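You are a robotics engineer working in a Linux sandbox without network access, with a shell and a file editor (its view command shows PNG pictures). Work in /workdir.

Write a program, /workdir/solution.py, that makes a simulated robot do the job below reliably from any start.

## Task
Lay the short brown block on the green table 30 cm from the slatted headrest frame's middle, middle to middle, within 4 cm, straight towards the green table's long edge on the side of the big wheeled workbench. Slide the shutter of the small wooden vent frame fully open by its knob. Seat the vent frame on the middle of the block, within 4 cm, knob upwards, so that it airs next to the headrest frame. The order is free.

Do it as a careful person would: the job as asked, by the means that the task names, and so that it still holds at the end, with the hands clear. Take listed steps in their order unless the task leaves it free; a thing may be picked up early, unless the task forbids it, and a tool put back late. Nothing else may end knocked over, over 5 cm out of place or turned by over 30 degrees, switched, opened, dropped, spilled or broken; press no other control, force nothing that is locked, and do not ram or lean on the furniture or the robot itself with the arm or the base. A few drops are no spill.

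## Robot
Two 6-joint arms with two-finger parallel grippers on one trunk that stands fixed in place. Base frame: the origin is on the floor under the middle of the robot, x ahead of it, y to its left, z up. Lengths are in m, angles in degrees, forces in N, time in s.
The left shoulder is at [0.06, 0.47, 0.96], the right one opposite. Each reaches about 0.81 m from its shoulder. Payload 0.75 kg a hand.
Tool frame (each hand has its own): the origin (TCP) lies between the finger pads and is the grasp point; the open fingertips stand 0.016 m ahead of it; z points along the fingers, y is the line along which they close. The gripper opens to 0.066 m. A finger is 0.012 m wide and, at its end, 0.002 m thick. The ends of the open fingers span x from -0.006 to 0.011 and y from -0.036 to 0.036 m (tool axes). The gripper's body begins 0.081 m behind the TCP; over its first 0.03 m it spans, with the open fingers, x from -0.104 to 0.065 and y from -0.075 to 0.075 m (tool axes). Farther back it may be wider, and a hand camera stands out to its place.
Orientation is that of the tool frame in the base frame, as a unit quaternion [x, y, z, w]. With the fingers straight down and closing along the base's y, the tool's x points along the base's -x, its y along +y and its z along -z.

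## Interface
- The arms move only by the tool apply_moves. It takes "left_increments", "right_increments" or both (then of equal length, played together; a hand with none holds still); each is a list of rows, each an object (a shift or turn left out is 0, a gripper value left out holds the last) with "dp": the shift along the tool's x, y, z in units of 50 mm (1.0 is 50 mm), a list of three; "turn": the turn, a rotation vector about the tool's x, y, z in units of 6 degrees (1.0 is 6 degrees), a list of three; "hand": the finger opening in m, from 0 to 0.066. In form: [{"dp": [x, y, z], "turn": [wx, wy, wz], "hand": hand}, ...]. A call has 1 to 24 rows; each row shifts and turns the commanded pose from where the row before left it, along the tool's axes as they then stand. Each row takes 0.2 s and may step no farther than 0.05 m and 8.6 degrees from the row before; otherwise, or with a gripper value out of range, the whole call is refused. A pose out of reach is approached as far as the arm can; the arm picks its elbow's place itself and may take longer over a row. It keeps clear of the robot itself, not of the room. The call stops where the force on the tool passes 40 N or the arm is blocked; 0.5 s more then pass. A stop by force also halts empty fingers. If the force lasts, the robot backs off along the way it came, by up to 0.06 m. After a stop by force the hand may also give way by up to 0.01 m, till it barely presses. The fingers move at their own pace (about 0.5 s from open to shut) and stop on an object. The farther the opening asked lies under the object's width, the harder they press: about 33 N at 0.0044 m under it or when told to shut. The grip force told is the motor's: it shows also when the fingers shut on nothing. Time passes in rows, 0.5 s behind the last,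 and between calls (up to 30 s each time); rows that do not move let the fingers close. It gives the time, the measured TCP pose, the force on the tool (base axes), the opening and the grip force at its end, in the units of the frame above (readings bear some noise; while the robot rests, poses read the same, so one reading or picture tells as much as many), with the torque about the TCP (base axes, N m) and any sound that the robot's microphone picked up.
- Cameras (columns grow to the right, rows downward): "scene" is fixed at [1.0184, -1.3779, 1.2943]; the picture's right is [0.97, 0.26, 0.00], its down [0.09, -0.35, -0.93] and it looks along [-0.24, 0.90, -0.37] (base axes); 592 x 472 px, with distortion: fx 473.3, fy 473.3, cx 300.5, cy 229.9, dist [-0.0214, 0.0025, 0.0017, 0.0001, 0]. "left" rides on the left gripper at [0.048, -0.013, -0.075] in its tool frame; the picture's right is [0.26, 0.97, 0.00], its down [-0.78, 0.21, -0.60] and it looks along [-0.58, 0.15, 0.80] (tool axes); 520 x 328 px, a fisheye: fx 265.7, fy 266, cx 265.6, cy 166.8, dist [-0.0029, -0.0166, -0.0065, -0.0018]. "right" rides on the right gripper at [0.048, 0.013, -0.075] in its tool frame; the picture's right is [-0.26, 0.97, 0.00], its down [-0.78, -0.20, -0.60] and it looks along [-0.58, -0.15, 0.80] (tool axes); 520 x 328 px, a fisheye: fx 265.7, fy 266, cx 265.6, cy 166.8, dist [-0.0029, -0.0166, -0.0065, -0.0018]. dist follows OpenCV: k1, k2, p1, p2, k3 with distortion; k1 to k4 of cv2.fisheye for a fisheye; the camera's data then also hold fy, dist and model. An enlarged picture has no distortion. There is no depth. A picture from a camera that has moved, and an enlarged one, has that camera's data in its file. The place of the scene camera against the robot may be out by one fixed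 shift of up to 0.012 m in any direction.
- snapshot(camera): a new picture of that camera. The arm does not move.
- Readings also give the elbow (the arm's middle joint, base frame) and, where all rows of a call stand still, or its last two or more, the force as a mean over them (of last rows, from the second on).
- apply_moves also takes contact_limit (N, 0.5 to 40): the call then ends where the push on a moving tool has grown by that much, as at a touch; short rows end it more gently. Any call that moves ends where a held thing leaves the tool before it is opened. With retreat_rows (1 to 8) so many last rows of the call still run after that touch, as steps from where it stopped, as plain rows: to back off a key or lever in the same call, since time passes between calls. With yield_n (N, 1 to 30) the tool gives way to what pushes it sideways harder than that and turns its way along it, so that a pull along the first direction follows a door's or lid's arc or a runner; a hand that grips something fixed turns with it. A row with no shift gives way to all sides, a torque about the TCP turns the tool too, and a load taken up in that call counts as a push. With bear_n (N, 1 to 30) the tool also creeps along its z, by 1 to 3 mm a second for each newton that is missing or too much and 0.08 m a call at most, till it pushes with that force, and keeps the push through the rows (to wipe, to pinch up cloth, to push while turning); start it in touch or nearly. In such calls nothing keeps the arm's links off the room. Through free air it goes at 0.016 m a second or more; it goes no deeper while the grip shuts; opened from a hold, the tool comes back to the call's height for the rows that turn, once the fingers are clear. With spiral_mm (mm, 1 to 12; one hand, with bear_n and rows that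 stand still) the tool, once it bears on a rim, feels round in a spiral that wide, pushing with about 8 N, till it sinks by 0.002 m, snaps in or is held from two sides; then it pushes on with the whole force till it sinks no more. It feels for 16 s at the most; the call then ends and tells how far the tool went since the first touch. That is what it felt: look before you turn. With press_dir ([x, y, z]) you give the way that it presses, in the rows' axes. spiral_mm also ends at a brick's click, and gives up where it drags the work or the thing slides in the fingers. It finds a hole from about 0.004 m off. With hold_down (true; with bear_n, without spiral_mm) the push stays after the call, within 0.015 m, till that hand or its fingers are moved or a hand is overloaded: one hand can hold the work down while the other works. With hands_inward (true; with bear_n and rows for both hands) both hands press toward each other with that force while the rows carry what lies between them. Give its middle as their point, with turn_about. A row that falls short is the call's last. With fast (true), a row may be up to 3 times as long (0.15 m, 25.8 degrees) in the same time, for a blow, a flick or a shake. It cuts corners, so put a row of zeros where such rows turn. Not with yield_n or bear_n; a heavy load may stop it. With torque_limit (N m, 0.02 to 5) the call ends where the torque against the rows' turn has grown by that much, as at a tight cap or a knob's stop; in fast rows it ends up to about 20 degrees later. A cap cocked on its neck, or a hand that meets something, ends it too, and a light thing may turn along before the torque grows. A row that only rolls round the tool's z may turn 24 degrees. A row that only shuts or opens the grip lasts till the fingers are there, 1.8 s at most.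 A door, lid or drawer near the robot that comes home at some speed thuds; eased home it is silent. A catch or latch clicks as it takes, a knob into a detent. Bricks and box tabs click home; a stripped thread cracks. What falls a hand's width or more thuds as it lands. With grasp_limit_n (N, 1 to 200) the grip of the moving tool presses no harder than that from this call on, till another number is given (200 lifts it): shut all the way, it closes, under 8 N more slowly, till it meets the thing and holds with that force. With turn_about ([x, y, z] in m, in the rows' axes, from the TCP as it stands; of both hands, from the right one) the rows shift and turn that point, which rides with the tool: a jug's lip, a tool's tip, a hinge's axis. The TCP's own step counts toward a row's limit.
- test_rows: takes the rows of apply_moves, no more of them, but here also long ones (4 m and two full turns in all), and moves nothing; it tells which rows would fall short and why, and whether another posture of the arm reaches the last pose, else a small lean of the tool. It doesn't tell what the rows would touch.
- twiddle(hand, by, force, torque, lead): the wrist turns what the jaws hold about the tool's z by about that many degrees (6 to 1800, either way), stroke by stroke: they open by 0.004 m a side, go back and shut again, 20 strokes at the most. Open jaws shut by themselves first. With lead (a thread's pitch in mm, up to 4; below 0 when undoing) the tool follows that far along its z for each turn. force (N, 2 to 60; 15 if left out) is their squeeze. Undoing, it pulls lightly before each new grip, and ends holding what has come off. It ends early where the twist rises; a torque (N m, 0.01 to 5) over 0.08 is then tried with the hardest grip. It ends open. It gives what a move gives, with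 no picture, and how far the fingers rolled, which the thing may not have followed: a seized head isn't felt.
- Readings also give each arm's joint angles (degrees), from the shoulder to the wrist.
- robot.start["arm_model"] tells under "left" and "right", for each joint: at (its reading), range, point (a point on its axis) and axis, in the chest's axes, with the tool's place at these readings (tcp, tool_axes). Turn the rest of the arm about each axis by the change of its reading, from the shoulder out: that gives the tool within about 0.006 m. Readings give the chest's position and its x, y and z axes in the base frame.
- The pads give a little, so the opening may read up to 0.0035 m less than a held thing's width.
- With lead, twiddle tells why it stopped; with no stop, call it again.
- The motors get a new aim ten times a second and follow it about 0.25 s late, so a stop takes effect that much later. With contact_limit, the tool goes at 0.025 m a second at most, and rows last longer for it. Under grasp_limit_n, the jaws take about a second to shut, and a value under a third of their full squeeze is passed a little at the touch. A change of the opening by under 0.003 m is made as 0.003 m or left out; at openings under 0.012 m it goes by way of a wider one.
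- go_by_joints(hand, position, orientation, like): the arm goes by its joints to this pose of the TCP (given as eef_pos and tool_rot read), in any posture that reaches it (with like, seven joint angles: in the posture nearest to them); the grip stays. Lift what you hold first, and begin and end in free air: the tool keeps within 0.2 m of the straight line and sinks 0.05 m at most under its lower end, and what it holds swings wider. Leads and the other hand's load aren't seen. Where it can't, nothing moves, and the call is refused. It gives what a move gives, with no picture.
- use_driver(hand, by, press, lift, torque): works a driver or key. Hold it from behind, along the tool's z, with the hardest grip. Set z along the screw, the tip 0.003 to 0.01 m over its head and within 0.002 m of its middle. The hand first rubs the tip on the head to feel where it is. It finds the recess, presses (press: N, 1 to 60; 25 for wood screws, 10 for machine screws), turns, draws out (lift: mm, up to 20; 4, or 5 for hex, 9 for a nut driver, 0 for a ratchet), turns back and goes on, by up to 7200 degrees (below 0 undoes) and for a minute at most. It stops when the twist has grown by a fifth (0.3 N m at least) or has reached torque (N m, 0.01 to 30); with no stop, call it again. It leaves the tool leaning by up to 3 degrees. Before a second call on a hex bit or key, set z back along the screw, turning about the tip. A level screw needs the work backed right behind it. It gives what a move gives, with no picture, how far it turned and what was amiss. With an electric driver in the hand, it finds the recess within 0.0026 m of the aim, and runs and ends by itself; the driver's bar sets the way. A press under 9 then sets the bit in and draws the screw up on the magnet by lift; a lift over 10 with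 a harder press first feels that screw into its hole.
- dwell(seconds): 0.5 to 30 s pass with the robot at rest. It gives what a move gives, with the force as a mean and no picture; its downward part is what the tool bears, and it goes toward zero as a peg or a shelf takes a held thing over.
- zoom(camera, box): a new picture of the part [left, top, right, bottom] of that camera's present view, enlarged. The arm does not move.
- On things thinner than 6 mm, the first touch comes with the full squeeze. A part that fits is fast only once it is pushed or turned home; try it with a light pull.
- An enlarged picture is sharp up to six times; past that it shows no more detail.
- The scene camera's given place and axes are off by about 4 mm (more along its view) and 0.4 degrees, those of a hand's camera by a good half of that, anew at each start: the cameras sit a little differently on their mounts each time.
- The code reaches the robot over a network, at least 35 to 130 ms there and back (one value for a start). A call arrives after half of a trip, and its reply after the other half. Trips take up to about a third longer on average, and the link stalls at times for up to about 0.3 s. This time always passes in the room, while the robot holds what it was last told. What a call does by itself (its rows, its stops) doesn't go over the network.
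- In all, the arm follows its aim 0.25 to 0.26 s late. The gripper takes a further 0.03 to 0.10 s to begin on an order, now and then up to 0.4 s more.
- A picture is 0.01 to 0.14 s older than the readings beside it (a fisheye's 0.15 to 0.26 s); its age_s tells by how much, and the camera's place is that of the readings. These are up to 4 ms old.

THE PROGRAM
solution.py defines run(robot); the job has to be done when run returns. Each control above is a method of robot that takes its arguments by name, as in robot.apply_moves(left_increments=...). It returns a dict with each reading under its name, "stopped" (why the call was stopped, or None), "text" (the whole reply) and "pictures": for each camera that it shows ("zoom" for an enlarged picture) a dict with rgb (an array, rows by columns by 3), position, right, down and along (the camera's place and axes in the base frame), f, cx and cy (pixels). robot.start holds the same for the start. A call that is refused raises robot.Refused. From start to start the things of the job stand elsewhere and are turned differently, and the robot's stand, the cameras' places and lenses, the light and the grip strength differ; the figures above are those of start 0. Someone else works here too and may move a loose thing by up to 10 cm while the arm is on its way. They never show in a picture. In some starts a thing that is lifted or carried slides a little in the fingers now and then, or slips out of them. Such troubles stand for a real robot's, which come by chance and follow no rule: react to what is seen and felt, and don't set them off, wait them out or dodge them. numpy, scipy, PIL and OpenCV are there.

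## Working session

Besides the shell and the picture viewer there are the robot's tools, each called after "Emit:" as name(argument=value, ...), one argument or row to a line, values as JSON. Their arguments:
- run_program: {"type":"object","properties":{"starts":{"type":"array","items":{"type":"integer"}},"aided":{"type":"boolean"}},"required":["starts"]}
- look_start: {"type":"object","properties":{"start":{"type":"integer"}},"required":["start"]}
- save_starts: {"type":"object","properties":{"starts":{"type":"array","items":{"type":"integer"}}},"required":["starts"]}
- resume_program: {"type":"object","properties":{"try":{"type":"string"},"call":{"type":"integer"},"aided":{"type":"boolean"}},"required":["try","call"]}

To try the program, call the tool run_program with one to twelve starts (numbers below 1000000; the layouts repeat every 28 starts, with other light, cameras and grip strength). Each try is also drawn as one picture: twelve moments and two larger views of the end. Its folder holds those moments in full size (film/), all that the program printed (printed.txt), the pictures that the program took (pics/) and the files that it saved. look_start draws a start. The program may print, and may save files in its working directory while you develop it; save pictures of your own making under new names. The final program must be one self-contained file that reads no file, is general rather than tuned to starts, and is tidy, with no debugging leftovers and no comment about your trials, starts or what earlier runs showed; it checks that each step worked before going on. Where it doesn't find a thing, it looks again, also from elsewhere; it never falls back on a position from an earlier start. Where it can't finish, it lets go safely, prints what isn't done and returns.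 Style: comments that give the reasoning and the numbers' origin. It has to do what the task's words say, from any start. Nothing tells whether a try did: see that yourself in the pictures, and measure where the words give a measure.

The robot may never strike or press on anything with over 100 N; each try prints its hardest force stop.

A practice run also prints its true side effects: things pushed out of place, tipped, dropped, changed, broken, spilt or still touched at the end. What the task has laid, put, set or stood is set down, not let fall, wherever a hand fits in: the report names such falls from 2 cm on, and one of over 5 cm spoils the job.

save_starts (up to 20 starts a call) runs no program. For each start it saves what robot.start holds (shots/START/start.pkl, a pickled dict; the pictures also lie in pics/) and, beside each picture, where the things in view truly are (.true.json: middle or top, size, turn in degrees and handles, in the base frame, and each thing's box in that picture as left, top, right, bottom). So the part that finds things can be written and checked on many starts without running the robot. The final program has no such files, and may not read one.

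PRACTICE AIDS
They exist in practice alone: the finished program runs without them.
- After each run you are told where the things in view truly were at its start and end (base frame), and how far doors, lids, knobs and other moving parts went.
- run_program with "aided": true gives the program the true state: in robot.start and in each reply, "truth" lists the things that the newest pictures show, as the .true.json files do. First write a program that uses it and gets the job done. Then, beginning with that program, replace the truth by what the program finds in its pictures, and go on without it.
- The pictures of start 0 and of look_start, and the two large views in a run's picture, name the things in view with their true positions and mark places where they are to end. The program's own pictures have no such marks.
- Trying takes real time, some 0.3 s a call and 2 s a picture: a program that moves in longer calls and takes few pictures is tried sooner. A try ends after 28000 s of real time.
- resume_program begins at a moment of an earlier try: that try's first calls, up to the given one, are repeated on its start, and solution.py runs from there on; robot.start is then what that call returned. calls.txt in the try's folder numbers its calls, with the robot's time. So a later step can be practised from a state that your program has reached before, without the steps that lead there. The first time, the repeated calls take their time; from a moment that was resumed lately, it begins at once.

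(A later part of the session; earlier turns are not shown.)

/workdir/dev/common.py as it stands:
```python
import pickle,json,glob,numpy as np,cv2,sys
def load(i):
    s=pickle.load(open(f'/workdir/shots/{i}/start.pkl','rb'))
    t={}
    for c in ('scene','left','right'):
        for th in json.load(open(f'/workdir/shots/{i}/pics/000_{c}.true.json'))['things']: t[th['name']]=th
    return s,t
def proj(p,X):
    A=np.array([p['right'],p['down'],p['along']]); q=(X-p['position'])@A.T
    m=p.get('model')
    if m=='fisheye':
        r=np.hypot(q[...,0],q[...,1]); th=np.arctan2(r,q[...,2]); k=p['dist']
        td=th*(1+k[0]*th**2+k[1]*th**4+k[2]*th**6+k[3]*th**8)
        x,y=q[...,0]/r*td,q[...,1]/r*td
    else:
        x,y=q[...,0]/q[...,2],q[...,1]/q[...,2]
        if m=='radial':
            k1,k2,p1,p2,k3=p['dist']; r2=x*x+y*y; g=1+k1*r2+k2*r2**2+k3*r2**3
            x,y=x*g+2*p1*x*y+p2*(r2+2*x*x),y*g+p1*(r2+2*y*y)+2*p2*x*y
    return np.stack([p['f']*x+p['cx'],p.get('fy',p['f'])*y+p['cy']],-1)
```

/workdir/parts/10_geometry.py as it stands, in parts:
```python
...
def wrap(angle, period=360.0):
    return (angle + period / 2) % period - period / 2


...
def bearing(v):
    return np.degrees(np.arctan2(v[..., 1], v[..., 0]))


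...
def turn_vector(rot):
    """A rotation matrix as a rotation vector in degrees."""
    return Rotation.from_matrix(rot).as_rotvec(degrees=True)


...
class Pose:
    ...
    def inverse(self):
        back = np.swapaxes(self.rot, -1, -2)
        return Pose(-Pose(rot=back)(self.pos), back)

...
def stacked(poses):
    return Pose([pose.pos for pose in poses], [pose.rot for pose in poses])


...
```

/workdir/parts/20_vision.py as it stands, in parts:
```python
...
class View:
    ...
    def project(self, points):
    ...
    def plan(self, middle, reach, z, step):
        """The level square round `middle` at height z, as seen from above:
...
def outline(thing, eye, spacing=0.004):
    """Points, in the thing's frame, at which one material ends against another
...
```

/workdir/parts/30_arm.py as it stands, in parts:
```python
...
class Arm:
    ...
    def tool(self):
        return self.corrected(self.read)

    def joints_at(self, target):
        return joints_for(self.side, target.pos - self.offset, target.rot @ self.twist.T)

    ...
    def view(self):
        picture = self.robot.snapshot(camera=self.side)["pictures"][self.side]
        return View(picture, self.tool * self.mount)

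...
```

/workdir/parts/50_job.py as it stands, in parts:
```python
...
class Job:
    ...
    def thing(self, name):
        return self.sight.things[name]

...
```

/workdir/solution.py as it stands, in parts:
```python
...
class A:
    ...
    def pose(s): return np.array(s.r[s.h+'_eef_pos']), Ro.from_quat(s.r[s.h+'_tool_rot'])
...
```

```bash
cd /workdir && cat parts/25_scene.py parts/30_arm.py parts/35_plan.py
```

```text
def find_boards(view):
    """The frame of the three white boards: the middle of their ends by the work
    area, and x along them and the table. None if they don't show. They are
    0.075 m wide, 0.163 m apart and far bluer than the top."""
    step, length = 0.008, 0.6
    points, rgb, clear = view.plan((0.45, 0.0), 1.0 + length, TABLE_Z + 0.028, step)
    blue = np.log(rgb[..., 2] + 10)
    weight = clear.astype(np.float32)
    local_mean = cv2.GaussianBlur(blue * weight, (0, 0), 10) / (cv2.GaussianBlur(weight, (0, 0), 10) + 1e-3)
    pale = np.tanh((blue - local_mean) / 0.2) * weight
    stencil = view.plan((0.0, 0.0), length, 0.0, step)[0]
    places = points[len(stencil) // 2:, len(stencil) // 2:]

    def match(yaw):
        x, y, _ = np.moveaxis(stencil @ turn("z", yaw), -1, 0)
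        tops = (np.abs(wrap(y, 0.163)) < 0.0375) & (np.abs(y) < 0.24)
        stripes = np.where(tops, 1.0, -0.7) * (np.abs(y) < 0.26)
        # The stripes must also end there: 0.1 m before them counts against.
        pattern = stripes * np.select([x < -0.1, x < 0, x < 0.54], [0, -1.5, 1], 0)
        score = cv2.matchTemplate(pale, (pattern / np.abs(pattern).sum()).astype(np.float32), cv2.TM_CCORR)
        # The other ends are 0.9 m farther off, out of the arms' reach.
        ends = places[:len(score), :len(score)]
        score[(ends - [0.45, 0, 0]) @ heading(yaw) < -0.25] = 0
        best = np.unravel_index(score.argmax(), score.shape)
        return float(score[best]), yaw, tuple(ends[best])

    score, yaw, middle = max(map(match, np.arange(0, 360, 6)))
    score, yaw, middle = max(map(match, yaw + np.arange(-4, 4.1, 0.5)))
    return lying(middle, yaw) if score > 0.15 else None


# ---------------------------------------------------------------- the arms
# Lengths and ranges are those of robot.start["arm_model"]. The six joints turn
# about z, y, y, z, y, z in this order, and the last three meet in the wrist.

SHOULDER = {"left": np.array([0.06, 0.47, 0.96]), "right": np.array([0.06, -0.47, 0.96])}
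UPPER_ARM, FOREARM, HAND_LENGTH = np.array([0.06, 0.0, 0.3]), 0.3, 0.2
OPEN = 0.066
# The lowest and highest angles that are planned with: short of the joints' stops,
# of a straight elbow and of a straight wrist, with room for corrections.
LIMITS = np.array([[-135, -80, 32, -120, 14, -160], [135, 65, 168, 120, 118, 160]])
EASY = np.array([[-90, -40, 65, -45, 32, -80], [90, 45, 145, 45, 95, 80]])
REST = np.array([0.0, -25, 95, 0, 85, 0])   # high up, clear of the other arm and of the view


def joints_for(side, pos, rot):
    """The joint angles for tool poses (arrays of any shape). Out of reach,
    the elbow is straight, which is at 11 degrees."""
    wrist = pos - HAND_LENGTH * rot[..., 2] - SHOULDER[side]
    out, upper = np.hypot(wrist[..., 0], wrist[..., 1]), np.linalg.norm(UPPER_ARM)
    bend = np.arccos(np.clip(((wrist ** 2).sum(-1) - upper ** 2 - FOREARM ** 2)
                             / (2 * upper * FOREARM), -1, 1))
    swing = np.arctan2(wrist[..., 1], wrist[..., 0])
    lean = (np.arctan2(out, wrist[..., 2])
            - np.arctan2(FOREARM * np.sin(bend), upper + FOREARM * np.cos(bend)))
    forearm = Rotation.from_euler("ZY", np.stack([swing, lean + bend], -1).reshape(-1, 2))
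    rest = forearm.inv().as_matrix().reshape(swing.shape + (3, 3)) @ rot
    crank = np.arctan2(UPPER_ARM[0], UPPER_ARM[2])
    return np.degrees(np.stack([swing, lean - crank, bend + crank,
                                np.arctan2(rest[..., 1, 2], rest[..., 0, 2]),
                                np.arccos(np.clip(rest[..., 2, 2], -1, 1)),
                                np.arctan2(rest[..., 2, 1], -rest[..., 2, 0])], -1))


def tool_for(side, joints):
    forearm = turn("ZY", [joints[0], joints[1] + joints[2]])
    rot = forearm @ turn("ZYZ", joints[3:])
    return Pose(SHOULDER[side] + turn("ZY", joints[:2]) @ UPPER_ARM
                + FOREARM * forearm[:, 2] + HAND_LENGTH * rot[:, 2], rot)


def hand_rot(yaw, tilt):
    """Fingers down and closing across the heading `yaw`, their tips swung
    forward along that heading by `tilt`."""
    return turn("ZY", [yaw, 180 - tilt])


def slack(joints):
    """Degrees by which friction keeps each joint behind its command, as measured
    in free moves, less a fifth so that making up for it doesn't overshoot. The
    shoulder's grows with the load of the outstretched arm."""
    return np.array([0.13, 0.5 + 0.25 * np.sin(np.radians(max(joints[1], 0))), 0.32, 0.08, 0.18, 0.08])


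class Arm:
    """One arm. It takes and tells tool poses in the frame in which the scene camera
    sees things. The motors read otherwise: by `twist` at the wrist and by `offset`.
    Both are learnt whenever the hand's camera sees a thing that the scene camera saw."""

    def __init__(self, robot, side):
        self.robot, self.side = robot, side
        self.twist, self.offset = np.eye(3), np.zeros(3)
        self.note(robot.start)
        self.anchor()
        self.mount = fit_mount(robot.start["pictures"][side], self.read, self.gap)

    def note(self, reply):
        self.read = Pose(reply[f"{self.side}_eef_pos"],
                         Rotation.from_quat(reply[f"{self.side}_tool_rot"]).as_matrix())
        self.joints = joints_for(self.side, self.read.pos, self.read.rot)
        self.gap = reply[f"{self.side}_finger_gap"]

    def anchor(self):
        """At the start and after a stop, the command lies where the tool is.
        `aim` is where the joints were last meant to be, `sense` the way they last went."""
        self.command, self.aim, self.sense = self.joints, self.joints, np.zeros(6)

    def corrected(self, read):
        return Pose(read.pos + self.offset, read.rot @ self.twist)

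    @property
    def tool(self):
        return self.corrected(self.read)

    def joints_at(self, target):
        return joints_for(self.side, target.pos - self.offset, target.rot @ self.twist.T)

    def strain(self, targets, give=0.0):
        """0 for an easy posture, 1 more for each joint at its limit, and infinite
        where one lies beyond that by more than `give`."""
        joints = self.joints_at(targets)
        over = np.maximum(((joints[..., None, :] - EASY) / (LIMITS - EASY)).max(-2), 0)
        return np.where(over.max(-1) > 1 + give, np.inf, (over ** 2).sum(-1))

    def view(self):
        picture = self.robot.snapshot(camera=self.side)["pictures"][self.side]
        return View(picture, self.tool * self.mount)

    def play(self, rows):
        """Run rows, 24 to a call. False if the arm was stopped."""
        for first in range(0, len(rows), 24):
            reply = self.robot.apply_moves(**{f"{self.side}_increments": rows[first:first + 24]})
            self.note(reply)
            if reply["stopped"]:
                self.anchor()
                return False
        return True

    def follow(self, path, hand=None, pressing=False):
        """Take the joints along a path. The command leads each joint by its slack
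        and by what it was last found to trail. What a touch holds back is no
        trailing, so nothing is learnt from a move that is `pressing`."""
        lead = self.command - self.aim - slack(self.aim) * self.sense
        last, mark, rows = tool_for(self.side, self.command), self.aim, []
        for joints in path:
            moved = np.abs(joints - mark) > 0.03
            self.sense = np.where(moved, np.sign(joints - mark), self.sense)
            mark = np.where(moved, joints, mark)
            self.command = joints + lead + slack(joints) * self.sense
            for pose in steps_between(last, tool_for(self.side, self.command), 0.048, 8.0):
                step, last = last.inverse() * pose, pose
                rows.append({"dp": (step.pos / 0.05).tolist(), "turn": (turn_vector(step.rot) / 6).tolist()})
        if hand is not None:
            rows[0]["hand"] = hand
        done = self.play(rows + [{"dp": [0, 0, 0]}])    # a still row lets the arm come to rest
        self.aim = path[-1] if done and pressing else self.joints
        return done

    def move(self, *targets, step=0.02, pressing=False):
        """Go through the targets in straight lines, `step` m in each 0.2 s."""
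        last, path = self.corrected(tool_for(self.side, self.aim)), []
        for target in targets:
            path += [self.joints_at(pose) for pose in steps_between(last, target, step, 200 * step)]
            last = target
        return self.follow(path, pressing=pressing)

    def swing(self, joints, hand=None):
        """Go by the joints, well above the table: that passes no awkward posture."""
        count = int(np.abs(joints - self.aim).max() / 5) + 1
        return self.follow(list(np.linspace(self.aim, joints, count + 1)[1:]), hand)

    def settle(self, target, tolerance, step=0.02):
        """Move, then make up what is missing. False if the arm can't get there."""
        for _ in range(4):
            error = self.tool.inverse() * target
            if np.linalg.norm(error.pos) < tolerance and np.linalg.norm(turn_vector(error.rot)) < 1.2:
                break
            self.move(target, step=step)
        return np.linalg.norm(self.tool.pos - target.pos) < 0.012

    def fingers(self, opening):
        self.play([{"hand": opening}, {"dp": [0, 0, 0]}, {"dp": [0, 0, 0]}])


# ---------------------------------------------------------------- planning

Grips = namedtuple("Grips", "poses costs drags")
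Plan = namedtuple("Plan", "arm grip drags route")

# An obstacle is a box: its middle's pose and its half sizes.
CHEST = (Pose([0, 0, 0.81]), np.array([0.165, 0.595, 0.035]))   # the bar that bears the arms
HAND_POINTS = np.array(
    [(0.004, y, 0.016) for y in (-0.036, 0.036)]
    + list(product((-0.012, 0.016), (-0.047, 0.047), (-0.008,)))
    + list(product((-0.025, 0.025), (-0.065, 0.065), (-0.045,)))
    + list(product(np.linspace(-0.104, 0.065, 5), np.linspace(-0.075, 0.075, 4), (-0.081, -0.125)))
    + list(product((-0.04, 0.04), (-0.04, 0.04), (-0.2,))))
LIFT = 0.018    # things are carried this far above what they pass, so a slip does no harm


def obstacle(thing):
    height = SHUTTER_TOP + KNOB_HEIGHT if thing.name == "vent" else SIZE[thing.name][2]
    return thing.pose, np.array([SIZE[thing.name][0] / 2, SIZE[thing.name][1] / 2, height])


def clearance(obstacles, points):
    """How far each set of points stays from each obstacle; below 0 inside it."""
    gaps = []
    for pose, half in obstacles:
        beyond = np.abs(pose.inverse()(points)) - half
        # Over the table's things only the level distance counts, so that depth is measured sideways.
        gaps.append(np.where(beyond[..., 2] > 0, beyond.max(-1), beyond[..., :2].max(-1)).min(-1))
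    return np.stack(gaps, -1)


def rim_points(name):
    """Points every 2 cm round a thing's underside."""
    x, y = SIZE[name][0] / 2, SIZE[name][1] / 2
    grid = np.array(list(product(np.linspace(-x, x, round(100 * x) + 1),
                                 np.linspace(-y, y, round(100 * y) + 1), [0.0])))
    return grid[np.isclose(np.abs(grid[:, 0]), x) | np.isclose(np.abs(grid[:, 1]), y)]


def grip_at(yaw, tilt, x, tips):
    """A tool pose with the pads' middle over `x` and the fingers' ends at the height `tips`."""
    rot = hand_rot(yaw, tilt)
    lowest = (np.array([[-0.002, 0, 0.016], [0.010, 0, 0.016]]) @ rot.T)[:, 2].min()
    pads = rot @ [0.003, 0, 0.004 if tips != SIZE["block"][2] else 0.016]
    return Pose([x - pads[0], -pads[1], tips - lowest], rot)


def grips_on(name):
    """The ways to take a thing, from its handle's frame. Tilting the hand adds reach;
    past 42 degrees its body would touch the thing. A block that can't be gripped
    is dragged nearer with the shut fingertips on its top."""
    tilts, rounds, found = (-24, -12, 0, 12, 22, 30, 36, 41), range(0, 360, 30), []
    if name == "vent":
        for yaw, tilt in product(rounds, tilts):
            found.append((grip_at(yaw, tilt, 0, SHUTTER_TOP + 0.003),
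                          (tilt / 40) ** 2 + 0.7 * heading(yaw)[1] ** 2, False))
    else:
        for yaw, tilt, x in product((0, 180), tilts, (-0.036, -0.018, 0, 0.018, 0.036)):
            found.append((grip_at(yaw, tilt, x, 0.004), (tilt / 45) ** 2 + (x / 0.025) ** 2, False))
        for yaw, tilt, x in product(rounds, (20, 35, 50), (-0.08, -0.04, 0, 0.04, 0.08)):
            found.append((grip_at(yaw, tilt, x, SIZE["block"][2]), 1.5 + (tilt / 50) ** 2 + (x / 0.07) ** 2, True))
    poses, costs, drags = zip(*found)
    return Grips(stacked(poses), np.array(costs), np.array(drags))


def routes(start, end):
    """Ways between two poses: straight, then turning early or late and with a detour."""
    yield [start, end]
    span = (end.pos - start.pos) * [1, 1, 0]
    for aside, share in product((0, 0.06, -0.06, 0.12, -0.12), (0.5, 0, 1)):
        middle = start.pos + span / 2 + aside * unit(np.cross(UP, span) + 1e-9)
        yield [start, Pose(middle, start.toward(end, share).rot), end]


class Planner:
    """Finds the easiest way to bring one thing somewhere, past the obstacles."""

    def __init__(self, arms, thing, obstacles):
        self.arms, self.thing, self.obstacles = arms, thing, obstacles
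        self.grips, self.rim = grips_on(thing.name), rim_points(thing.name)

    def efforts(self, spots):
        """The effort of holding the thing at the spots, by arm, spot and grip."""
        tools = (spots * self.thing.handle)[:, None] * self.grips.poses
        return np.array([arm.strain(tools) for arm in self.arms]) + self.grips.costs / 2

    def room(self, poses):
        """The thing's clearances at the poses. It goes round things, never over them."""
        points = poses[:, None](self.rim)
        return clearance(self.obstacles, np.concatenate([points * [1, 1, 0] + TABLE_Z * UP,
                                                         points + (SIZE[self.thing.name][2] + LIFT) * UP], 1))

    def passable(self, arm, grip, route):
        poses = stacked([route[0]] + [pose for a, b in zip(route, route[1:])
                                      for pose in steps_between(a, b, 0.025, 10)])
        tools = poses * self.thing.handle * grip
        room = self.room(poses)
        least = np.minimum(0.012, room[0] - 0.003)      # it may begin close to something
        return bool((room >= least).all()
                    and np.isfinite(arm.strain(tools) + arm.strain(tools.shifted(0.1 * UP), 0.2)).all()
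                    and (clearance(self.obstacles, tools[:, None](HAND_POINTS)) >= np.minimum(least, 0.006)).all())

    def best(self, spots, costs):
        """The cheapest passable plan to one of the spots, given each spot's own cost."""
        start = self.thing.pose
        crowding = np.maximum(1 - self.room(spots) / 0.04, 0).max(-1)
        turning = np.abs(wrap(spots.yaw - start.yaw))[:, None]
        distance = np.linalg.norm(spots.pos - start.pos, axis=-1)[:, None]
        moving = np.where(self.grips.drags, np.where(turning < 1, 12 * distance, np.inf),
                          distance + (turning / 100) ** 2)
        hands = clearance(self.obstacles, (start * self.thing.handle * self.grips.poses)[:, None](HAND_POINTS))
        blocked = (hands < np.minimum(self.room(stacked([start]))[0] - 0.003, 0.006)).any(-1)
        total = (self.efforts(stacked([start])) + self.efforts(spots) + moving + np.where(blocked, np.inf, 0)
                 + (costs + np.where(crowding > 0.7, np.inf, 2 * crowding ** 2))[:, None])
        for index in np.argsort(total, axis=None)[:250]:
            arm, spot, grip = np.unravel_index(index, total.shape)
            if total[arm, spot, grip] == np.inf:
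                break
            for route in islice(routes(start, spots[spot]), 1 if self.grips.drags[grip] else None):
                if self.passable(self.arms[arm], self.grips.poses[grip], route):
                    return total[arm, spot, grip], Plan(self.arms[arm], self.grips.poses[grip],
                                                        self.grips.drags[grip], route)
        return np.inf, None

    def onward(self, stops, goals, costs):
        """The cost of carrying the thing on from each stop to the best of the goals."""
        arriving = (self.efforts(goals) + costs[:, None]).min(1, keepdims=True)
        return np.where(self.grips.drags, np.inf, self.efforts(stops) + arriving).min((0, 2))

    def sliding(self):
        """The easiest plan for drawing the vent's knob to the open end, and a little beyond."""
        start = self.thing.pose
        route = [start, start * Pose([TRAVEL - self.thing.slide + 0.015, 0, 0])]
        total = self.efforts(stacked(route)).sum(1)
        for index in np.argsort(total, axis=None):
            arm, grip = np.unravel_index(index, total.shape)
            tools = stacked(route) * self.thing.handle * self.grips.poses[grip]
            if total[arm, grip] < np.inf and clearance(self.obstacles, tools[:, None](HAND_POINTS)).min() > 0.008:
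                return Plan(self.arms[arm], self.grips.poses[grip], False, route)
        return None
```

```bash
cd /workdir && cat parts/40_sight.py parts/50_job.py
```

```text
# ---------------------------------------------------------- finding things

GOOD = 0.75     # the least quality of a fit that is believed
NAMES = ("headrest", "vent", "block")   # large to small, so that none is taken for part of another
SLIDES = np.linspace(0, TRAVEL, 6)


def all_yaws(name):
    return np.arange(0, 360 if name == "vent" else 180, 9)


def examine(view, guess, reach, yaws, slides, others, pivot=None, lean=0.5):
    """The best fit of a thing near the guess. Each 45 degrees of yaw get a try."""
    best = Thing(guess.name, guess.pose, guess.slide)
    for some in np.array_split(yaws, int(np.ptp(yaws) // 45) + 1):
        for rough in islice(rough_matches(view, guess, reach, some, slides, others), 1):
            thing = fit(view, rough, rough.pose.pos if pivot is None else pivot, lean, 0.01, others)
            best = max(best, thing, key=lambda t: t.quality)
    return best


def examine_near(view, expected, reach, others, pivot=None, lean=0.5):
    """The best fit of a thing that lies about as expected."""
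    thing = fit(view, expected, expected.pose.pos if pivot is None else pivot, lean, 0.01, others)
    if thing.quality > 0.9:
        return thing
    yaws = expected.pose.yaw + np.arange(-20, 21, 5)
    slides = SLIDES if expected.name == "vent" else [0.0]
    return max(thing, examine(view, expected, reach, yaws, slides, others, pivot, lean),
               key=lambda t: t.quality)


def at_rest(thing):
    """A thing that seems level lies flat on the table or, the vent, on the block."""
    if thing.name == "vent" and thing.pose.tilt > 3.5:
        return thing
    raised = thing.name == "vent" and thing.pose.pos[2] > (TABLE_Z + BLOCK_TOP) / 2
    return thing.at(lying(thing.pose.pos, thing.pose.yaw, BLOCK_TOP if raised else TABLE_Z))


class Sight:
    """Keeps track of the things, with the scene camera and at need with a hand's."""

    def __init__(self, robot, arms):
        self.robot, self.arms = robot, arms
        self.things, self.boards = {}, None
        self.height_error = 0.0     # of the scene camera
        self.whole = View(robot.start["pictures"]["scene"])

    def others(self, name):
        return [thing for thing in self.things.values() if thing.name != name]

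    def scene_view(self, picture):
        view = View(picture)
        view.camera = view.camera.shifted(-self.height_error * UP)
        return view

    def look_round(self):
        self.whole = self.scene_view(self.robot.snapshot(camera="scene")["pictures"]["scene"])

    def close_up(self, thing):
        """An enlarged scene picture of 0.46 m round a thing, or of the border next to it."""
        view = self.whole
        width = 0.46 * view.focal[0] / np.linalg.norm(thing.pose.pos - view.camera.pos)
        half = view.size / 2 * np.clip(width / view.size[0], 1 / 6, 1)
        middle = np.clip(view.project(thing.pose.pos), half, view.size - half)
        box = [int(value) for value in (*(middle - half), *(middle + half))]
        return self.scene_view(self.robot.zoom(camera="scene", box=box)["pictures"]["zoom"])

    def scene_fit(self, name):
        """A thing by the scene camera: where it was expected, else anywhere in reach."""
        expected, others = self.things.get(name), self.others(name)
        if expected:
            view = self.close_up(expected)
            for lean in (0.5, 6.0) if name == "vent" else (0.5,):   # it may lean on the block
                thing = examine_near(view, expected, 0.12, others, lean=lean)
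                if thing.quality > GOOD:
                    return thing
        # Shut, the vent looks much like an open one turned round: keep to the slide known.
        slides = [expected.slide if expected else 0.0]
        self.look_round()
        anywhere = Thing(name, lying((0.45, 0.0), 0.0))
        for guess in islice(rough_matches(self.whole, anywhere, 0.9, all_yaws(name), slides, others), 4):
            thing = examine(self.close_up(guess), guess, 0.08, all_yaws(name), slides, others)
            if thing.quality > GOOD:
                return thing
        return None

    def hover_over(self, place):
        """Bring the handier arm's camera over a place. Returns that arm, or None."""
        options = []
        for arm, tilt, height in product(self.arms, range(-20, 51, 10), (0.17, 0.24)):
            rot = hand_rot(bearing(place - SHOULDER[arm.side]), tilt)
            # The camera sees best what lies a little beyond the fingers' line.
            tool = Pose(place, rot) * Pose([0.08, 0, -height / np.cos(np.radians(tilt))])
            if clearance([CHEST], tool(HAND_POINTS)).min() > 0.03:
                options.append((arm.strain(tool) + abs(tilt) / 50 - height, arm, tool))
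        cost, arm, tool = min(options, key=lambda option: option[0], default=(np.inf, None, None))
        if cost == np.inf:
            return None
        self.rest(but=arm)
        arm.swing(arm.joints_at(tool), OPEN)
        return arm

    def hand_fit(self, name):
        """A thing by a hand's camera: where it was expected, else all over the work area."""
        expected, others = self.things.get(name), self.others(name)
        places = [expected.pose.pos] if expected else []
        if self.boards:
            places += [self.boards([x, y, 0]) for x in (-0.27, -0.12, -0.42) for y in (-0.3, 0.3, 0, -0.55, 0.55)]
        slides, met = [expected.slide if expected else 0.0], set()
        for place in places:
            arm = self.hover_over(place)
            if arm is None:
                continue
            guess = Thing(name, lying(place, 0.0))
            thing = examine(arm.view(), guess, 0.24, all_yaws(name), slides, others, arm.tool.pos, 3.0)
            if thing.support < GOOD or thing.shown < 0.25:
                continue
            # Look again from right above it, where a twist of the wrist matters least.
            arm = self.hover_over(at_rest(thing).pose.pos) or arm
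            thing = examine_near(arm.view(), at_rest(thing), 0.06, others, arm.tool.pos, 3.0)
            if thing.support > GOOD and thing.shown > 0.4:
                # It lies flat, so what lean it seems to have is the hand's.
                level = Pose(rot=turn("z", thing.pose.yaw) @ thing.pose.rot.T)
                return thing.at(Pose(arm.tool.pos) * level * Pose(-arm.tool.pos) * thing.pose)
        return None

    def rest(self, but=None):
        for arm in self.arms:
            if arm is not but and np.abs(arm.joints - REST).max() > 8:
                arm.swing(REST, OPEN)

    def first_look(self):
        """Find what the scene camera shows. All of it lies on the table, which tells
        how far that camera's height is out."""
        for name in NAMES:
            thing = self.scene_fit(name)
            if thing:
                self.things[name] = thing
        if self.things:
            self.height_error += np.median([thing.pose.pos[2] - TABLE_Z for thing in self.things.values()])
        self.things = {name: thing.at(lying(thing.pose.pos, thing.pose.yaw))
                       for name, thing in self.things.items()}
        self.look_round()
        self.boards = find_boards(self.whole)

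    def survey(self):
        """Find all things anew, with the arms out of the way. Returns the names of those not found."""
        missing = []
        for name in NAMES:
            self.rest()
            if name == "block" and self.block_is_covered():
                continue
            thing = self.scene_fit(name) or self.hand_fit(name)
            if thing:
                self.things[name] = at_rest(thing)
            else:
                missing.append(name)
        return missing

    def block_is_covered(self):
        """The vent hides a block that it lies on, but by its height shows that it is there."""
        vent, block = self.things.get("vent"), self.things.get("block")
        return (vent and block and vent.pose.pos[2] > TABLE_Z + 0.005
                and apart(vent.pose.pos, block.pose.pos) < 0.15)

    def meet(self, arm, thing, limit, lean):
        """Look at a thing with the hand's camera and set the arm's frame by it.
        False if it isn't within `limit` of where it should be: then it was moved."""
        seen = examine_near(arm.view(), thing, 0.05, self.others(thing.name), arm.tool.pos, lean)
        tool = thing.pose * seen.pose.inverse() * arm.tool
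        twist = arm.read.rot.T @ tool.rot
        if (seen.support < GOOD or seen.shown < 0.25 or np.linalg.norm(tool.pos - arm.tool.pos) > limit
                or np.linalg.norm(turn_vector(twist)) > 14):    # the wrists are out by up to 8 degrees
            return False
        thing.slide, arm.twist = seen.slide, twist
        for each in self.arms:      # most of the offset is the scene camera's, so common to both
            each.offset = tool.pos - arm.read.pos
        return True


# ----------------------------------------------------------------- the job

SPACING = 0.30      # from the headrest's middle to the block's
NEAR = 0.024        # of the 4 cm allowed, the rest is kept for errors of measurement
GRIPPED = {"block": (0.054, 0.0625), "vent": (0.016, 0.026)}    # the openings read on them
OPENING = {"block": OPEN, "vent": 0.05}     # the knob leaves room, the vent's rails less


class Job:
    def __init__(self, robot):
        self.arms = [Arm(robot, "left"), Arm(robot, "right")]
        self.sight = Sight(robot, self.arms)
        self.table = self.area = None
        self.misses = 0

    def thing(self, name):
        return self.sight.things[name]

    def note_table(self):
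        """The workbench stands on the left as one looks along the table from the work
        area to the boards. The boards lie within 3 degrees of the table's axis; a
        headrest that lies like them is square to the table and gives it more exactly."""
        boards = self.sight.boards
        skew = wrap(self.thing("headrest").pose.yaw - boards.yaw, 90)
        self.table = lying(boards.pos, boards.yaw + (skew if abs(skew) < 4 else 0))
        # Between things that lie on the table there is table, to put things down on.
        corners = self.table.inverse()(np.vstack([thing.corners() for thing in self.sight.things.values()]))
        self.area = corners.min(0)[:2], corners.max(0)[:2]

    @property
    def goal(self):
        return self.thing("headrest").pose.pos + SPACING * self.table.rot[:, 1]

    def undone(self):
        """The steps of the task that don't hold, by the last survey."""
        block, vent = self.thing("block"), self.thing("vent")
        seated = vent.pose.pos[2] == BLOCK_TOP and apart(vent.pose.pos, block.pose.pos) < NEAR + 0.006
        done = {"lay the block": apart(block.pose.pos, self.goal) < NEAR,
                "open the shutter": vent.slide > TRAVEL - 0.006, "seat the vent": seated}
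        return [step for step, holds in done.items() if not holds]

    # -- choosing the next move

    def planner(self, name, over=None, keep_free=()):
        boards = (self.sight.boards * Pose([0.47, 0, 0]), np.array([0.47, 0.21, 0.03]))
        things = [obstacle(thing) for thing in self.sight.others(name) if thing.name != over]
        return Planner(self.arms, self.thing(name), [CHEST, boards, *things, *keep_free])

    def stops(self, name):
        """Places all over the work area where a thing can be put down for the while."""
        thing, (low, high) = self.thing(name), self.area
        places = self.table([(x, y, 0) for x in np.arange(low[0], high[0], 0.03)
                             for y in np.arange(low[1], high[1], 0.03)])
        spots = stacked([lying(place, thing.pose.yaw + turning) for place in places
                         for turning in range(0, 360, 30) if apart(place, thing.pose.pos) > 0.04])
        rims = (self.table.inverse() * spots)[:, None](rim_points(name))[..., :2]
        return spots[((rims > low - 0.01) & (rims < high + 0.01)).all((1, 2))]

    def goals(self, name):
        """The poses in which a thing may end, and their costs."""
        if name == "block":
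            # For the sake of reach it may lie 12 mm short of the goal.
            places = [(self.goal, 0)] + [(self.goal + 0.012 * heading(bearing(shoulder - self.goal)), 1.2)
                                         for shoulder in SHOULDER.values()]
            found = [(lying(place, self.thing(name).pose.yaw + turning), cost)
                     for place, cost in places for turning in range(0, 360, 15)]
        else:
            # Open, the vent's weight lies 25 mm toward the knob. Along the block that is
            # well borne; the more it lies across, the more it is set back for that.
            block, found = self.thing("block").pose, []
            middle = self.goal if "lay the block" in self.undone() else block.pos
            for turning in range(0, 360, 15):
                across, yaw = abs(heading(turning)[1]), block.yaw + turning
                found.append((lying(middle - 0.016 * across * heading(yaw), yaw, BLOCK_TOP), 2 * across ** 2))
        poses, costs = zip(*found)
        return stacked(poses), np.array(costs, float)

    def plan_stop(self, name):
        """The best way to a stop from which the thing can go on to its goal."""
        place = (lying(self.goal, self.table.yaw), np.array([0.1, 0.06, 0.025]))
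        in_the_way = name == "vent" and "lay the block" in self.undone()
        planner, stops = self.planner(name, keep_free=[place] * in_the_way), self.stops(name)
        if not len(stops.pos):
            return np.inf, None
        return planner.best(stops, np.minimum(planner.onward(stops, *self.goals(name)), 12) + 1.5)

    def plan_move(self, name):
        """Straight to the goal, or by way of a stop where that is much easier or the only way."""
        cost, plan = self.planner(name, over="block").best(*self.goals(name))
        if plan and plan.drags:
            cost += 6       # dragging is inexact, so it only serves where nothing else does
        if cost > 3:
            cost, plan = min((cost, plan), self.plan_stop(name), key=lambda option: option[0])
        return plan

    def step(self, undone):
        """Do the next thing that is needed. False if there is no way to."""
        vent, plan = self.thing("vent"), None
        if undone == ["seat the vent"]:
            plan = self.plan_move("vent")
        elif "lay the block" in undone and not self.sight.block_is_covered():
            plan = self.plan_move("block")
            if plan:
                self.shift(self.thing("block"), plan)
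                return True
        elif vent.pose.pos[2] == TABLE_Z:
            plan = self.planner("vent").sliding()
            if plan:
                self.open_shutter(vent, plan)
                return True
        plan = plan or self.plan_stop("vent")[1]    # it is in the way, or lies awkwardly
        if plan:
            self.shift(vent, plan)
        return bool(plan)

    # -- moves

    def approach(self, thing, plan):
        """Bring the open hand down to its grip, looking again as it comes nearer."""
        arm = plan.arm

        def above(height):
            return (thing.pose * thing.handle * plan.grip).shifted(height * UP)

        self.sight.rest(but=arm)
        arm.swing(arm.joints_at(above(0.11)), OPEN)
        # Scene camera and arm disagree by up to 3 cm; a miss again and again may be more of that.
        if not self.sight.meet(arm, thing, 0.035 + 0.01 * self.misses, 3.0):
            return self.missed(f"the {thing.name} is not where it was seen")
        if arm.strain(stacked(plan.route) * thing.handle * plan.grip, 0.2).max() == np.inf:
            return self.missed(f"the {thing.name} lies farther off than it seemed")
        # At 28 mm the tips are just clear of it. The block leaves 3 mm on each side.
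        spare = 0.0012 if thing.name == "block" and not plan.drags else 0.004
        for height in (0.06, 0.038, 0.029, 0.028, 0.028, 0.028, 0.028):
            if not arm.settle(above(height), spare + (height - 0.028) / 4 + 0.001):
                return self.missed(f"the hand can't get over the {thing.name}")
            if not self.sight.meet(arm, thing, 0.018, 1.0):
                return self.missed(f"the {thing.name} is not where it was seen")
            error = (above(height).inverse() * arm.tool).pos
            if height < 0.03 and abs(error[1]) < spare and np.linalg.norm(error) < 0.004:
                break
        if plan.drags or OPENING[thing.name] < OPEN:
            arm.fingers(0.0 if plan.drags else OPENING[thing.name])
        for _ in range(2):
            arm.move(above(0.0), step=0.007)
            short = arm.tool.pos[2] - above(0.0).pos[2]
            if not 0.002 < short < 0.012:
                break
        return short < 0.012 or self.missed(f"the fingers landed on the {thing.name}")

    def missed(self, what):
        print(f"Trouble: {what}.")
        self.misses += 1
        return False

    def holds(self, arm, thing):
        low, high = GRIPPED[thing.name]
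        return low < arm.gap < high

    def grasp(self, thing, plan):
        if not self.approach(thing, plan):
            return False
        plan.arm.fingers(0.0)
        return self.holds(plan.arm, thing) or self.missed(f"the fingers didn't get the {thing.name}")

    def withdraw(self, arm, thing):
        """Take any push off the tool, open the fingers and go straight up."""
        arm.move(arm.tool, step=0.01, pressing=True)
        if self.holds(arm, thing):
            arm.fingers(OPENING[thing.name])
        tool = arm.tool
        arm.move(tool.shifted(0.035 * UP), step=0.009)
        arm.move(tool.shifted(0.1 * UP))

    def shift(self, thing, plan):
        print(f"{'Dragging' if plan.drags else 'Carrying'} the {thing.name} with the {plan.arm.side} hand.")
        if plan.drags and self.approach(thing, plan):
            self.drag(thing, plan)
        elif not plan.drags and self.grasp(thing, plan):
            self.carry(thing, plan)
        self.withdraw(plan.arm, thing)

    def drag(self, block, plan):
        # The arm gives about 1 mm for each newton; 9 N are enough for the tips to take it along.
        tools = [(pose * plan.grip).shifted(-0.009 * UP) for pose in plan.route]
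        plan.arm.move(*tools, step=0.01, pressing=True)
        block.pose = plan.route[-1]

    def held_pose(self, arm, thing, held):
        """The thing in the tool's frame, seen anew: it may have sagged or slid."""
        seen = fit(arm.view(), thing.at(arm.tool * held), arm.tool.pos, 4.0, 0.005, self.sight.others(thing.name))
        return arm.tool.inverse() * seen.pose if seen.support > GOOD and seen.shown > 0.2 else held

    def carry(self, thing, plan):
        """Lift the gripped thing a little, take it along the route and set it down."""
        arm, end = plan.arm, plan.route[-1]
        gripped = held = (thing.handle * plan.grip).inverse()
        height = max(thing.pose.pos[2], end.pos[2]) + LIFT
        route = [lying(pose.pos, pose.yaw, height) for pose in plan.route]

        def tool_at(pose):
            """The tool pose that puts the thing there, making up for a sag of up to 6 degrees."""
            sag = np.linalg.norm(turn_vector(held.rot @ gripped.rot.T))
            rot = pose.rot @ gripped.toward(held, min(1, 6 / (sag + 1e-6))).rot.T
            corners = thing.at(Pose(rot=rot) * held).corners()
            return Pose([*(pose.pos - rot @ held.pos)[:2], pose.pos[2] - corners[:, 2].min()], rot)

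        # The way goes in short stages: at each the grip is checked and the height made good.
        stages = [route[0]] + [pose for a, b in zip(route, route[1:]) for pose in steps_between(a, b, 0.08, 35)]
        going = True
        for stage in stages:
            going = arm.settle(tool_at(stage), 0.006, 0.012) and self.holds(arm, thing)
            if going:
                held = self.held_pose(arm, thing, held)
                going = arm.settle(tool_at(stage), 0.004, 0.012) and self.holds(arm, thing)
            if not going:
                break
        now = arm.tool * held
        thing.pose = lying(now.pos, now.yaw, end.pos[2] if going else TABLE_Z)
        if not self.holds(arm, thing):
            self.missed(f"the {thing.name} slipped out of the fingers")
            return
        if not going:
            self.missed(f"the {thing.name} was held up on its way")
        self.touch_down(arm, tool_at(end if going else thing.pose))

    def touch_down(self, arm, resting):
        """Lower the hand till it stays behind its aim by 6 mm, which is a touch of some 6 N.
        The force readings are too uneven to tell that."""
        for depth in np.arange(-0.006, 0.016, 0.005):
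            aim = resting.shifted(-depth * UP)
            before = arm.tool.pos[2]
            if not arm.move(aim, step=0.006, pressing=True):
                return
            if arm.tool.pos[2] - aim.pos[2] > 0.006 and before - arm.tool.pos[2] < 0.003:
                return

    def open_shutter(self, vent, plan):
        arm = plan.arm
        print(f"Opening the shutter with the {arm.side} hand.")
        if self.grasp(vent, plan):
            # The frame would slide sooner than its shutter, unless pressed on the table
            # with about 14 N. At the stop it does come along, which shows that it is reached.
            start, axis = arm.tool, vent.pose.rot[:, 0]
            pressed, wanted = start.shifted(-0.014 * UP), TRAVEL - vent.slide + 0.005
            arm.move(pressed, step=0.007, pressing=True)
            for beyond in (0.0, 0.007, 0.014, 0.021):
                going = arm.move(pressed.shifted((wanted + beyond) * axis), step=0.008, pressing=True)
                gone = (arm.tool.pos - start.pos) @ axis
                if gone > wanted or not going or not self.holds(arm, vent):
                    break
            slide = min(vent.slide + gone, TRAVEL)
            vent.pose, vent.slide = vent.pose.shifted((vent.slide + gone - slide) * axis), slide
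        self.withdraw(arm, vent)

    def do(self):
        """Look, do what is next needed, and look again. Returns what isn't done."""
        sight, undone = self.sight, ["lay the block", "open the shutter", "seat the vent"]
        sight.rest()
        for _ in range(3):
            if sight.boards is None:
                sight.first_look()
        if sight.boards is None:
            print("Trouble: the table's boards don't show, so its direction is unknown.")
            return undone
        for _ in range(18):     # three to five moves do it; the others are for mishaps
            missing = sight.survey()
            if missing:
                missing = sight.survey()
            if missing:
                print(f"Trouble: the {missing[0]} can't be found.")
                break
            if self.table is None:
                self.note_table()
            undone = self.undone()
            if not undone:
                break
            if not self.step(undone):
                print("Trouble: no way of going on is within reach.")
                break
        return undone


def run(robot):
    job = Job(robot)
    undone = job.do()
    job.sight.rest()
    print("Not done: " + ", ".join(undone) + "." if undone else "The job is done.")
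```

```bash
cd /workdir && cat dev/lib.py dev/t5.py; ls runs | tail -20; ls runs/009_start0; cat solution.py | head -80
```

```text
import glob,pickle,json,sys,time
for f in sorted(glob.glob('/workdir/parts/*.py')): exec(compile(open(f).read(),f,'exec'))
np.set_printoptions(precision=3,suppress=True,linewidth=190)
from common import load
NM={'seasoned sample':'block','sliding vent':'vent','cabin headrest':'headrest'}
def true_thing(t,name):
    k=[a for a,b in NM.items() if b==name][0]
    if k not in t: return None
    return Thing(name,lying(t[k]['centre'],t[k]['yaw']),t['second vent shutter']['now'] if name=='vent' else 0)
def draw(view,things,scale=1,color=(0,0,255),im=None):
    if im is None:
        im=cv2.resize(np.clip(view.rgb,0,255).astype(np.uint8)[:,:,::-1],None,fx=scale,fy=scale,interpolation=cv2.INTER_CUBIC)
    for th in things:
        pts=outline(th,view.camera.pos)[0]
        for u in view.project(th.pose(pts)):
            if abs(u).max()<3000: cv2.circle(im,(int(((u[0]+.5)*scale-.5)*16),int(((u[1]+.5)*scale-.5)*16)),16,color,-1,cv2.LINE_AA,4)
    return im
def sheet(ims,cols,path,size=None):
    if size: ims=[cv2.resize(i,size,interpolation=cv2.INTER_AREA) for i in ims]
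    ims=list(ims)+[ims[0]*0]*(-len(ims)%cols)
    cv2.imwrite(path,np.vstack([np.hstack(ims[k:k+cols]) for k in range(0,len(ims),cols)]))
from lib import *
HEAD={2:(0.842,0.032),15:(0.87,-0.08),19:(0.04,-0.75)}
def fake(i):
    s,t=load(i); job=Job.__new__(Job); job.arms=[]
    for side in ('left','right'):
        a=Arm.__new__(Arm); a.side=side; a.twist=np.eye(3); a.offset=np.zeros(3); job.arms.append(a)
    tb=t.get('green steel table',dict(top=[0.874,-0.225,0.7],size=None,yaw=180)); P=lying(tb['top'],tb['yaw']+180)
    S=job.sight=Sight.__new__(Sight); S.things={n:true_thing(t,n) or Thing(n,lying(HEAD[i],P.yaw)) for n in NAMES}
    S.boards=P*Pose([-0.13,(P.inverse()(S.things['headrest'].pose.pos))[1]+0.27,0]); job.note_table(); job.misses=0
    return job
def desc(job,th,plan):
    tools=stacked(plan.route)*th.handle*plan.grip; g=plan.grip
    return '%s tilt %.0f x %.0f yaw %.0f via %d dyaw %.0f d %.2f q2 %s'%(plan.arm.side[0],np.degrees(np.arcsin(-g.rot[2,0])),g.pos[0]*1e3,bearing(-g.rot[:,0]),len(plan.route)-2,wrap(plan.route[-1].yaw-plan.route[0].yaw),apart(plan.route[0].pos,plan.route[-1].pos),plan.arm.joints_at(tools)[[0,-1],1].round(0))
def sim(job,tag):
    out=[]
    def shift(th,plan): out.append(('DRAG ' if plan.drags else 'carry ')+th.name+' '+desc(job,th,plan)); th.pose=plan.route[-1]
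    def op(th,plan): out.append('open '+desc(job,th,plan)); th.slide=TRAVEL
    job.shift,job.open_shutter=shift,op; t0=time.time()
    for k in range(8):
        u=job.undone()
        if not u: break
        if not job.step(u): out.append('STUCK'); break
    print(tag,'%.1fs'%(time.time()-t0),'rel %.0f'%wrap(job.thing('vent').pose.yaw-job.thing('block').pose.yaw,180),job.undone(),'\n     '+'\n     '.join(out),flush=True)
if __name__=='__main__':
  for i in map(int,sys.argv[1:]) if sys.argv[1:] else range(28): sim(fake(i),i)
003_start2
004_start15
005_start19
006_start0
007_start0
008_start0
008_start5
009_start0
009_start13
009_start20
009_start4
009_start5
009_start8
calls.txt
film
film.png
log.pkl
pics
printed.txt
solution.py
import numpy as np, pickle, cv2
from scipy.spatial.transform import Rotation as Ro
np.set_printoptions(precision=4,suppress=True,linewidth=150)
DOWN=Ro.from_matrix(np.diag([-1,1,-1.]))
def ori(yaw,tilt=0,roll=0): return Ro.from_euler('z',yaw,degrees=True)*Ro.from_euler('y',-tilt,degrees=True)*DOWN*Ro.from_euler('z',roll,degrees=True)
LOG=[]
class A:
    def __init__(s,robot,h):
        s.robot=robot; s.h=h; s.r=robot.start; s.p,s.R=s.pose()
    def pose(s): return np.array(s.r[s.h+'_eef_pos']), Ro.from_quat(s.r[s.h+'_tool_rot'])
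    def go(s,p1,R1=None,hand=None,step=0.03,turn=6,tag='',still=0,**kw):
        p1=np.array(p1,float); R1=s.R if R1 is None else R1
        rv=(s.R.inv()*R1).as_rotvec()
        n=int(max(1,np.ceil(np.linalg.norm(p1-s.p)/step),np.ceil(np.degrees(np.linalg.norm(rv))/turn)))
        rs=[]
        for i in range(n):
            R=s.R*Ro.from_rotvec(rv*i/n)
            d={'dp':list(R.inv().apply((p1-s.p)/n)/0.05),'turn':list(np.degrees(rv/n)/6)}
            if hand is not None: d['hand']=hand
            rs.append(d)
        rs+=[{'dp':[0,0,0]}]*still
        while rs:
            s.r=s.robot.apply_moves(**{s.h+'_increments':rs[:24]},**kw); rs=rs[24:]
            if s.r['stopped']: break
        s.p,s.R=p1,R1
        s.show(tag)
    def show(s,tag):
        pm,Rm=s.pose(); r=s.r
        print(tag,'t',r['t'],'cmd',s.p,'err mm',((pm-s.p)*1000).round(1),np.degrees((Rm*s.R.inv()).as_rotvec()).round(1),'F',r[s.h+'_force'],'gap',r[s.h+'_finger_gap'],r[s.h+'_finger_force'],r['stopped'] or '')
        extra=[l for l in r['text'].split('\n') if not l.startswith(('left','right','chest','t:'))]
        if extra: print('    ',extra)
    def snap(s,cam=None,tag=''):
        r=s.robot.snapshot(camera=cam or s.h); LOG.append((tag,r,dict(s.r))); return r
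    def truth(s):
        r=s.robot.snapshot(camera='scene')
        t={x['name']:x for x in r['truth']}
        print('   TRUTH',[(k[:8],v['centre'],v.get('yaw'),v.get('tilt'),v.get('now')) for k,v in t.items() if 'centre' in v and k!='cabin headrest'])
        return t
SH={'left':np.array([0.06,0.47,0.96]),'right':np.array([0.06,-0.47,0.96])}
def ik(h,p,R):
    R=R.as_matrix() if isinstance(R,Ro) else R
    w=p-0.2*R[:,2]-SH[h]; a=np.arctan2(w[1],w[0]); r=np.hypot(w[0],w[1]); d=np.hypot(r,w[2]); l1=np.hypot(.3,.06); l2=.3
    if d>l1+l2-1e-4: return None
    b=np.arccos((d*d-l1*l1-l2*l2)/(2*l1*l2)); u=np.arctan2(r,w[2])-np.arctan2(l2*np.sin(b),l1+l2*np.cos(b))
    o=np.arctan2(.06,.3); q2=u-o; q3=b+o
    W=(Ro.from_euler('ZY',[a,q2+q3]).inv()*Ro.from_matrix(R)).as_euler('ZYZ')
    return np.degrees([a,q2,q3,*W])
def ok(h,p,R):
    q=ik(h,p,R); return q is not None and q[1]<67 and q[2]>20 and abs(q[3])<100 and 10<q[4]<120 and abs(q[5])<160
def run(robot):
    rng=np.random.default_rng(int(robot.start['left_eef_pos'][0]*1e4))
    arms={'left':A(robot,'left'),'right':A(robot,'right')}
    t={x['name']:x for x in robot.start['truth']}
    p=robot.start['pictures']['scene']; data=[]
    for name in ('seasoned sample','sliding vent','cabin headrest'):
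        if name not in t: continue
        q=np.array([p['right'],p['down'],p['along']])@(np.array(t[name]['centre'])-p['position'])
        u,v=p['f']*q[:2]/q[2]+[p['cx'],p['cy']]; w=max(50,p['f']*0.22/q[2]); h=w*0.8
        u=np.clip(u,w,592-w); v=np.clip(v,h,472-h)
        z=robot.zoom(camera='scene',box=[int(u-w),int(v-h),int(u+w),int(v+h)]); data.append(dict(kind='zoom',name=name,pic=z['pictures']['zoom']))
    for h,a in arms.items():
        for g in (0.03,0.0,0.066):
            a.go(a.p,hand=g,still=3); r=robot.snapshot(camera=h); data.append(dict(kind='finger',h=h,gap=a.r[h+'_finger_gap'],pic=r['pictures'][h],read=a.pose()))
    lag=[]
    for name in ('seasoned sample','sliding vent','cabin headrest'):
        if name not in t: continue
        c=np.array(t[name]['centre'])
        h=min(arms,key=lambda h:np.linalg.norm(c-SH[h])); a=arms[h]; home=(a.p.copy(),a.R)
        az=np.degrees(np.arctan2(*(c-SH[h])[1::-1]))
        for height in ((0.16,0.1,0.06,0.05,0.04) if name!='cabin headrest' else (0.2,)):
            for _ in range(500):
                R=ori(az+rng.uniform(-25,25),rng.uniform(0,32),rng.uniform(-40,40))
                P=np.array([c[0],c[1],0.735+height+(name!='seasoned sample')*0.01])+rng.uniform(-.02,.02,3)*[1,1,0]-R.apply([0,0,1])*[1,1,0]*height*1.3+R.apply([1,0,0])*[1,1,0]*0.04
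                if ok(h,P,R): break
            else: continue
            q0=ik(h,*a.pose())
            a.go(P,R,still=2)
            lag.append((h,q0,ik(h,P,R),ik(h,*a.pose()),a.r[h+'_joint angles']))
            r=robot.snapshot(camera=h); data.append(dict(kind='hand',h=h,name=name,pic=r['pictures'][h],read=a.pose(),q=ik(h,*a.pose())))
        a.go(a.p+[0,0,0.05]); a.go(*home)
```

```bash
cd /workdir && cp solution.py dev/collect_old.py && cat > dev/tail.py <<'EOF'


# ======== DEV TAIL ========
import time as _time, pickle as _pickle, traceback as _tb
np.set_printoptions(precision=4, suppress=True, linewidth=220)
_run, _LOG, _PICS, _T = run, [], [], {"t": 0, "truth": {}}
_print = print
def L(*a): _LOG.append("%6.1f " % _T["t"] + " ".join(str(x) for x in a))
def print(*a):
    L("PRINT", *a); _print("%.0f" % _T["t"], *a)
_NM = {'seasoned sample': 'block', 'sliding vent': 'vent', 'cabin headrest': 'headrest'}
class _Proxy:
    def __init__(s, r):
        s.r, s.start, s.Refused = r, r.start, r.Refused; s.note(r.start); s.n = 0
    def note(s, rep):
        _T["t"] = rep.get("t", _T["t"])
        for x in rep.get("truth") or []:
            if x["name"] in _NM and "centre" in x: _T["truth"][_NM[x["name"]]] = x
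            if x["name"] == "second vent shutter": _T["slide"] = x.get("now")
    def __getattr__(s, name):
        def call(**kw):
            rep = getattr(s.r, name)(**kw); s.note(rep); s.n += 1; _T["n"] = s.n
            if name == "apply_moves":
                side = "left" if "left_increments" in kw else "right"
                extra = [l for l in rep["text"].split("\n") if l and not l.startswith(("left", "right", "chest", "t:"))]
                L("   #%d" % s.n, side[0], len(kw[side + "_increments"]), "rows", rep[side + "_eef_pos"], "F", rep[side + "_force"], "gap", rep[side + "_finger_gap"], rep["stopped"] or "", extra or "")
            else:
                L("   #%d" % s.n, name, kw)
            return rep
        return call
def _tr(name):
    x = _T["truth"].get(name)
    return "" if not x else "TRUE %s yaw %s tilt %s %s" % (x["centre"], x.get("yaw"), x.get("tilt"), _T.get("slide") if name == "vent" else "")
def _th(t):
    return "None" if t is None else "%s %s yaw %.1f tilt %.1f slide %.4f sup %.2f shown %.2f" % (t.name, t.pose.pos, t.pose.yaw, t.pose.tilt, t.slide, t.support, t.shown)
def _wrap(cls, name, after):
    f = getattr(cls, name)
    def g(self, *a, **k):
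        out = f(self, *a, **k); after(self, out, *a, **k); return out
    setattr(cls, name, g)
def _draw(view, thing, tag):
    im = np.ascontiguousarray(np.clip(view.rgb, 0, 255).astype(np.uint8)[:, :, ::-1])
    for u in view.project(thing.pose(outline(thing, view.camera.pos)[0])):
        if abs(u).max() < 3000: cv2.circle(im, (int(u[0] * 16), int(u[1] * 16)), 12, (0, 0, 255), -1, cv2.LINE_AA, 4)
    cv2.putText(im, "%s %.2f %.2f" % (tag, thing.support, thing.shown), (5, 18), 0, 0.55, (255, 0, 255), 2)
    _PICS.append((tag, cv2.imencode(".jpg", im)[1]))
_en = examine_near
def examine_near(view, expected, *a, **k):
    t = _en(view, expected, *a, **k); L("  near", _th(t)); _draw(view, t, "#%d" % _T["n"]); return t
_wrap(Sight, "scene_fit", lambda s, out, name: L("scene_fit", name, _th(out), _tr(name)))
_wrap(Sight, "hand_fit", lambda s, out, name: (L("hand_fit", name, _th(out), _tr(name)), _print("hand_fit", name, out is not None)))
_wrap(Sight, "meet", lambda s, out, arm, thing, *a: L("meet", out, "twist", turn_vector(arm.twist).round(1), "offset", (arm.offset * 1e3).round(1), "tool in thing", ((thing.pose * thing.handle).inverse()(arm.tool.pos) * 1e3).round(1), _tr(thing.name)))
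_wrap(Arm, "settle", lambda s, out, target, *a: L("settle", out, "err", ((s.tool.pos - target.pos) * 1e3).round(1), turn_vector(s.tool.rot @ target.rot.T).round(1), "q", s.joints.round(0)))
_wrap(Job, "held_pose", lambda s, out, arm, thing, held: L("held", "same" if out is held else "", (out.pos * 1e3).round(1), "->", _th(thing.at(arm.tool * out)), _tr(thing.name)))
_wrap(Job, "note_table", lambda s, out: _print("goal", s.goal, "table %.1f boards %.1f" % (s.table.yaw, s.sight.boards.yaw)))
_wrap(Job, "undone", lambda s, out: None)
def _desc(self, th, plan):
    tools = stacked(plan.route) * th.handle * plan.grip; g = plan.grip
    L('PLAN %s tilt %.0f x %.0f yaw %.0f via %d dyaw %.0f to %s q %s' % (plan.arm.side[0], np.degrees(np.arcsin(-g.rot[2, 0])), g.pos[0] * 1e3, bearing(-g.rot[:, 0]), len(plan.route) - 2, wrap(plan.route[-1].yaw - plan.route[0].yaw), plan.route[-1].pos, plan.arm.joints_at(tools)[[0, -1]].round(0).tolist()))
_ap = Job.approach
def _approach(self, th, plan):
    _desc(self, th, plan); return _ap(self, th, plan)
Job.approach = _approach
def run(robot):
    t0 = _time.process_time()
    try:
        _run(_Proxy(robot))
    except Exception:
        L(_tb.format_exc()); _print(_tb.format_exc()[-900:])
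    finally:
        _print("calls", _T.get("n"), "cpu %.0f" % (_time.process_time() - t0))
        open("dev.log", "w").write("\n".join(_LOG) + "\n")
        _pickle.dump(_PICS, open("fits.pkl", "wb"))
EOF
cat > build.sh <<'EOF'
#!/bin/bash
# ./build.sh [dev]
cd /workdir; cat parts/*.py > solution.py
[ "$1" = dev ] && cat dev/tail.py >> solution.py
python3 -c "import ast;ast.parse(open('solution.py').read())" && wc -l solution.py
EOF
chmod +x build.sh; ./build.sh dev; python3 -c "import solution"
```

```text
1318 solution.py
```

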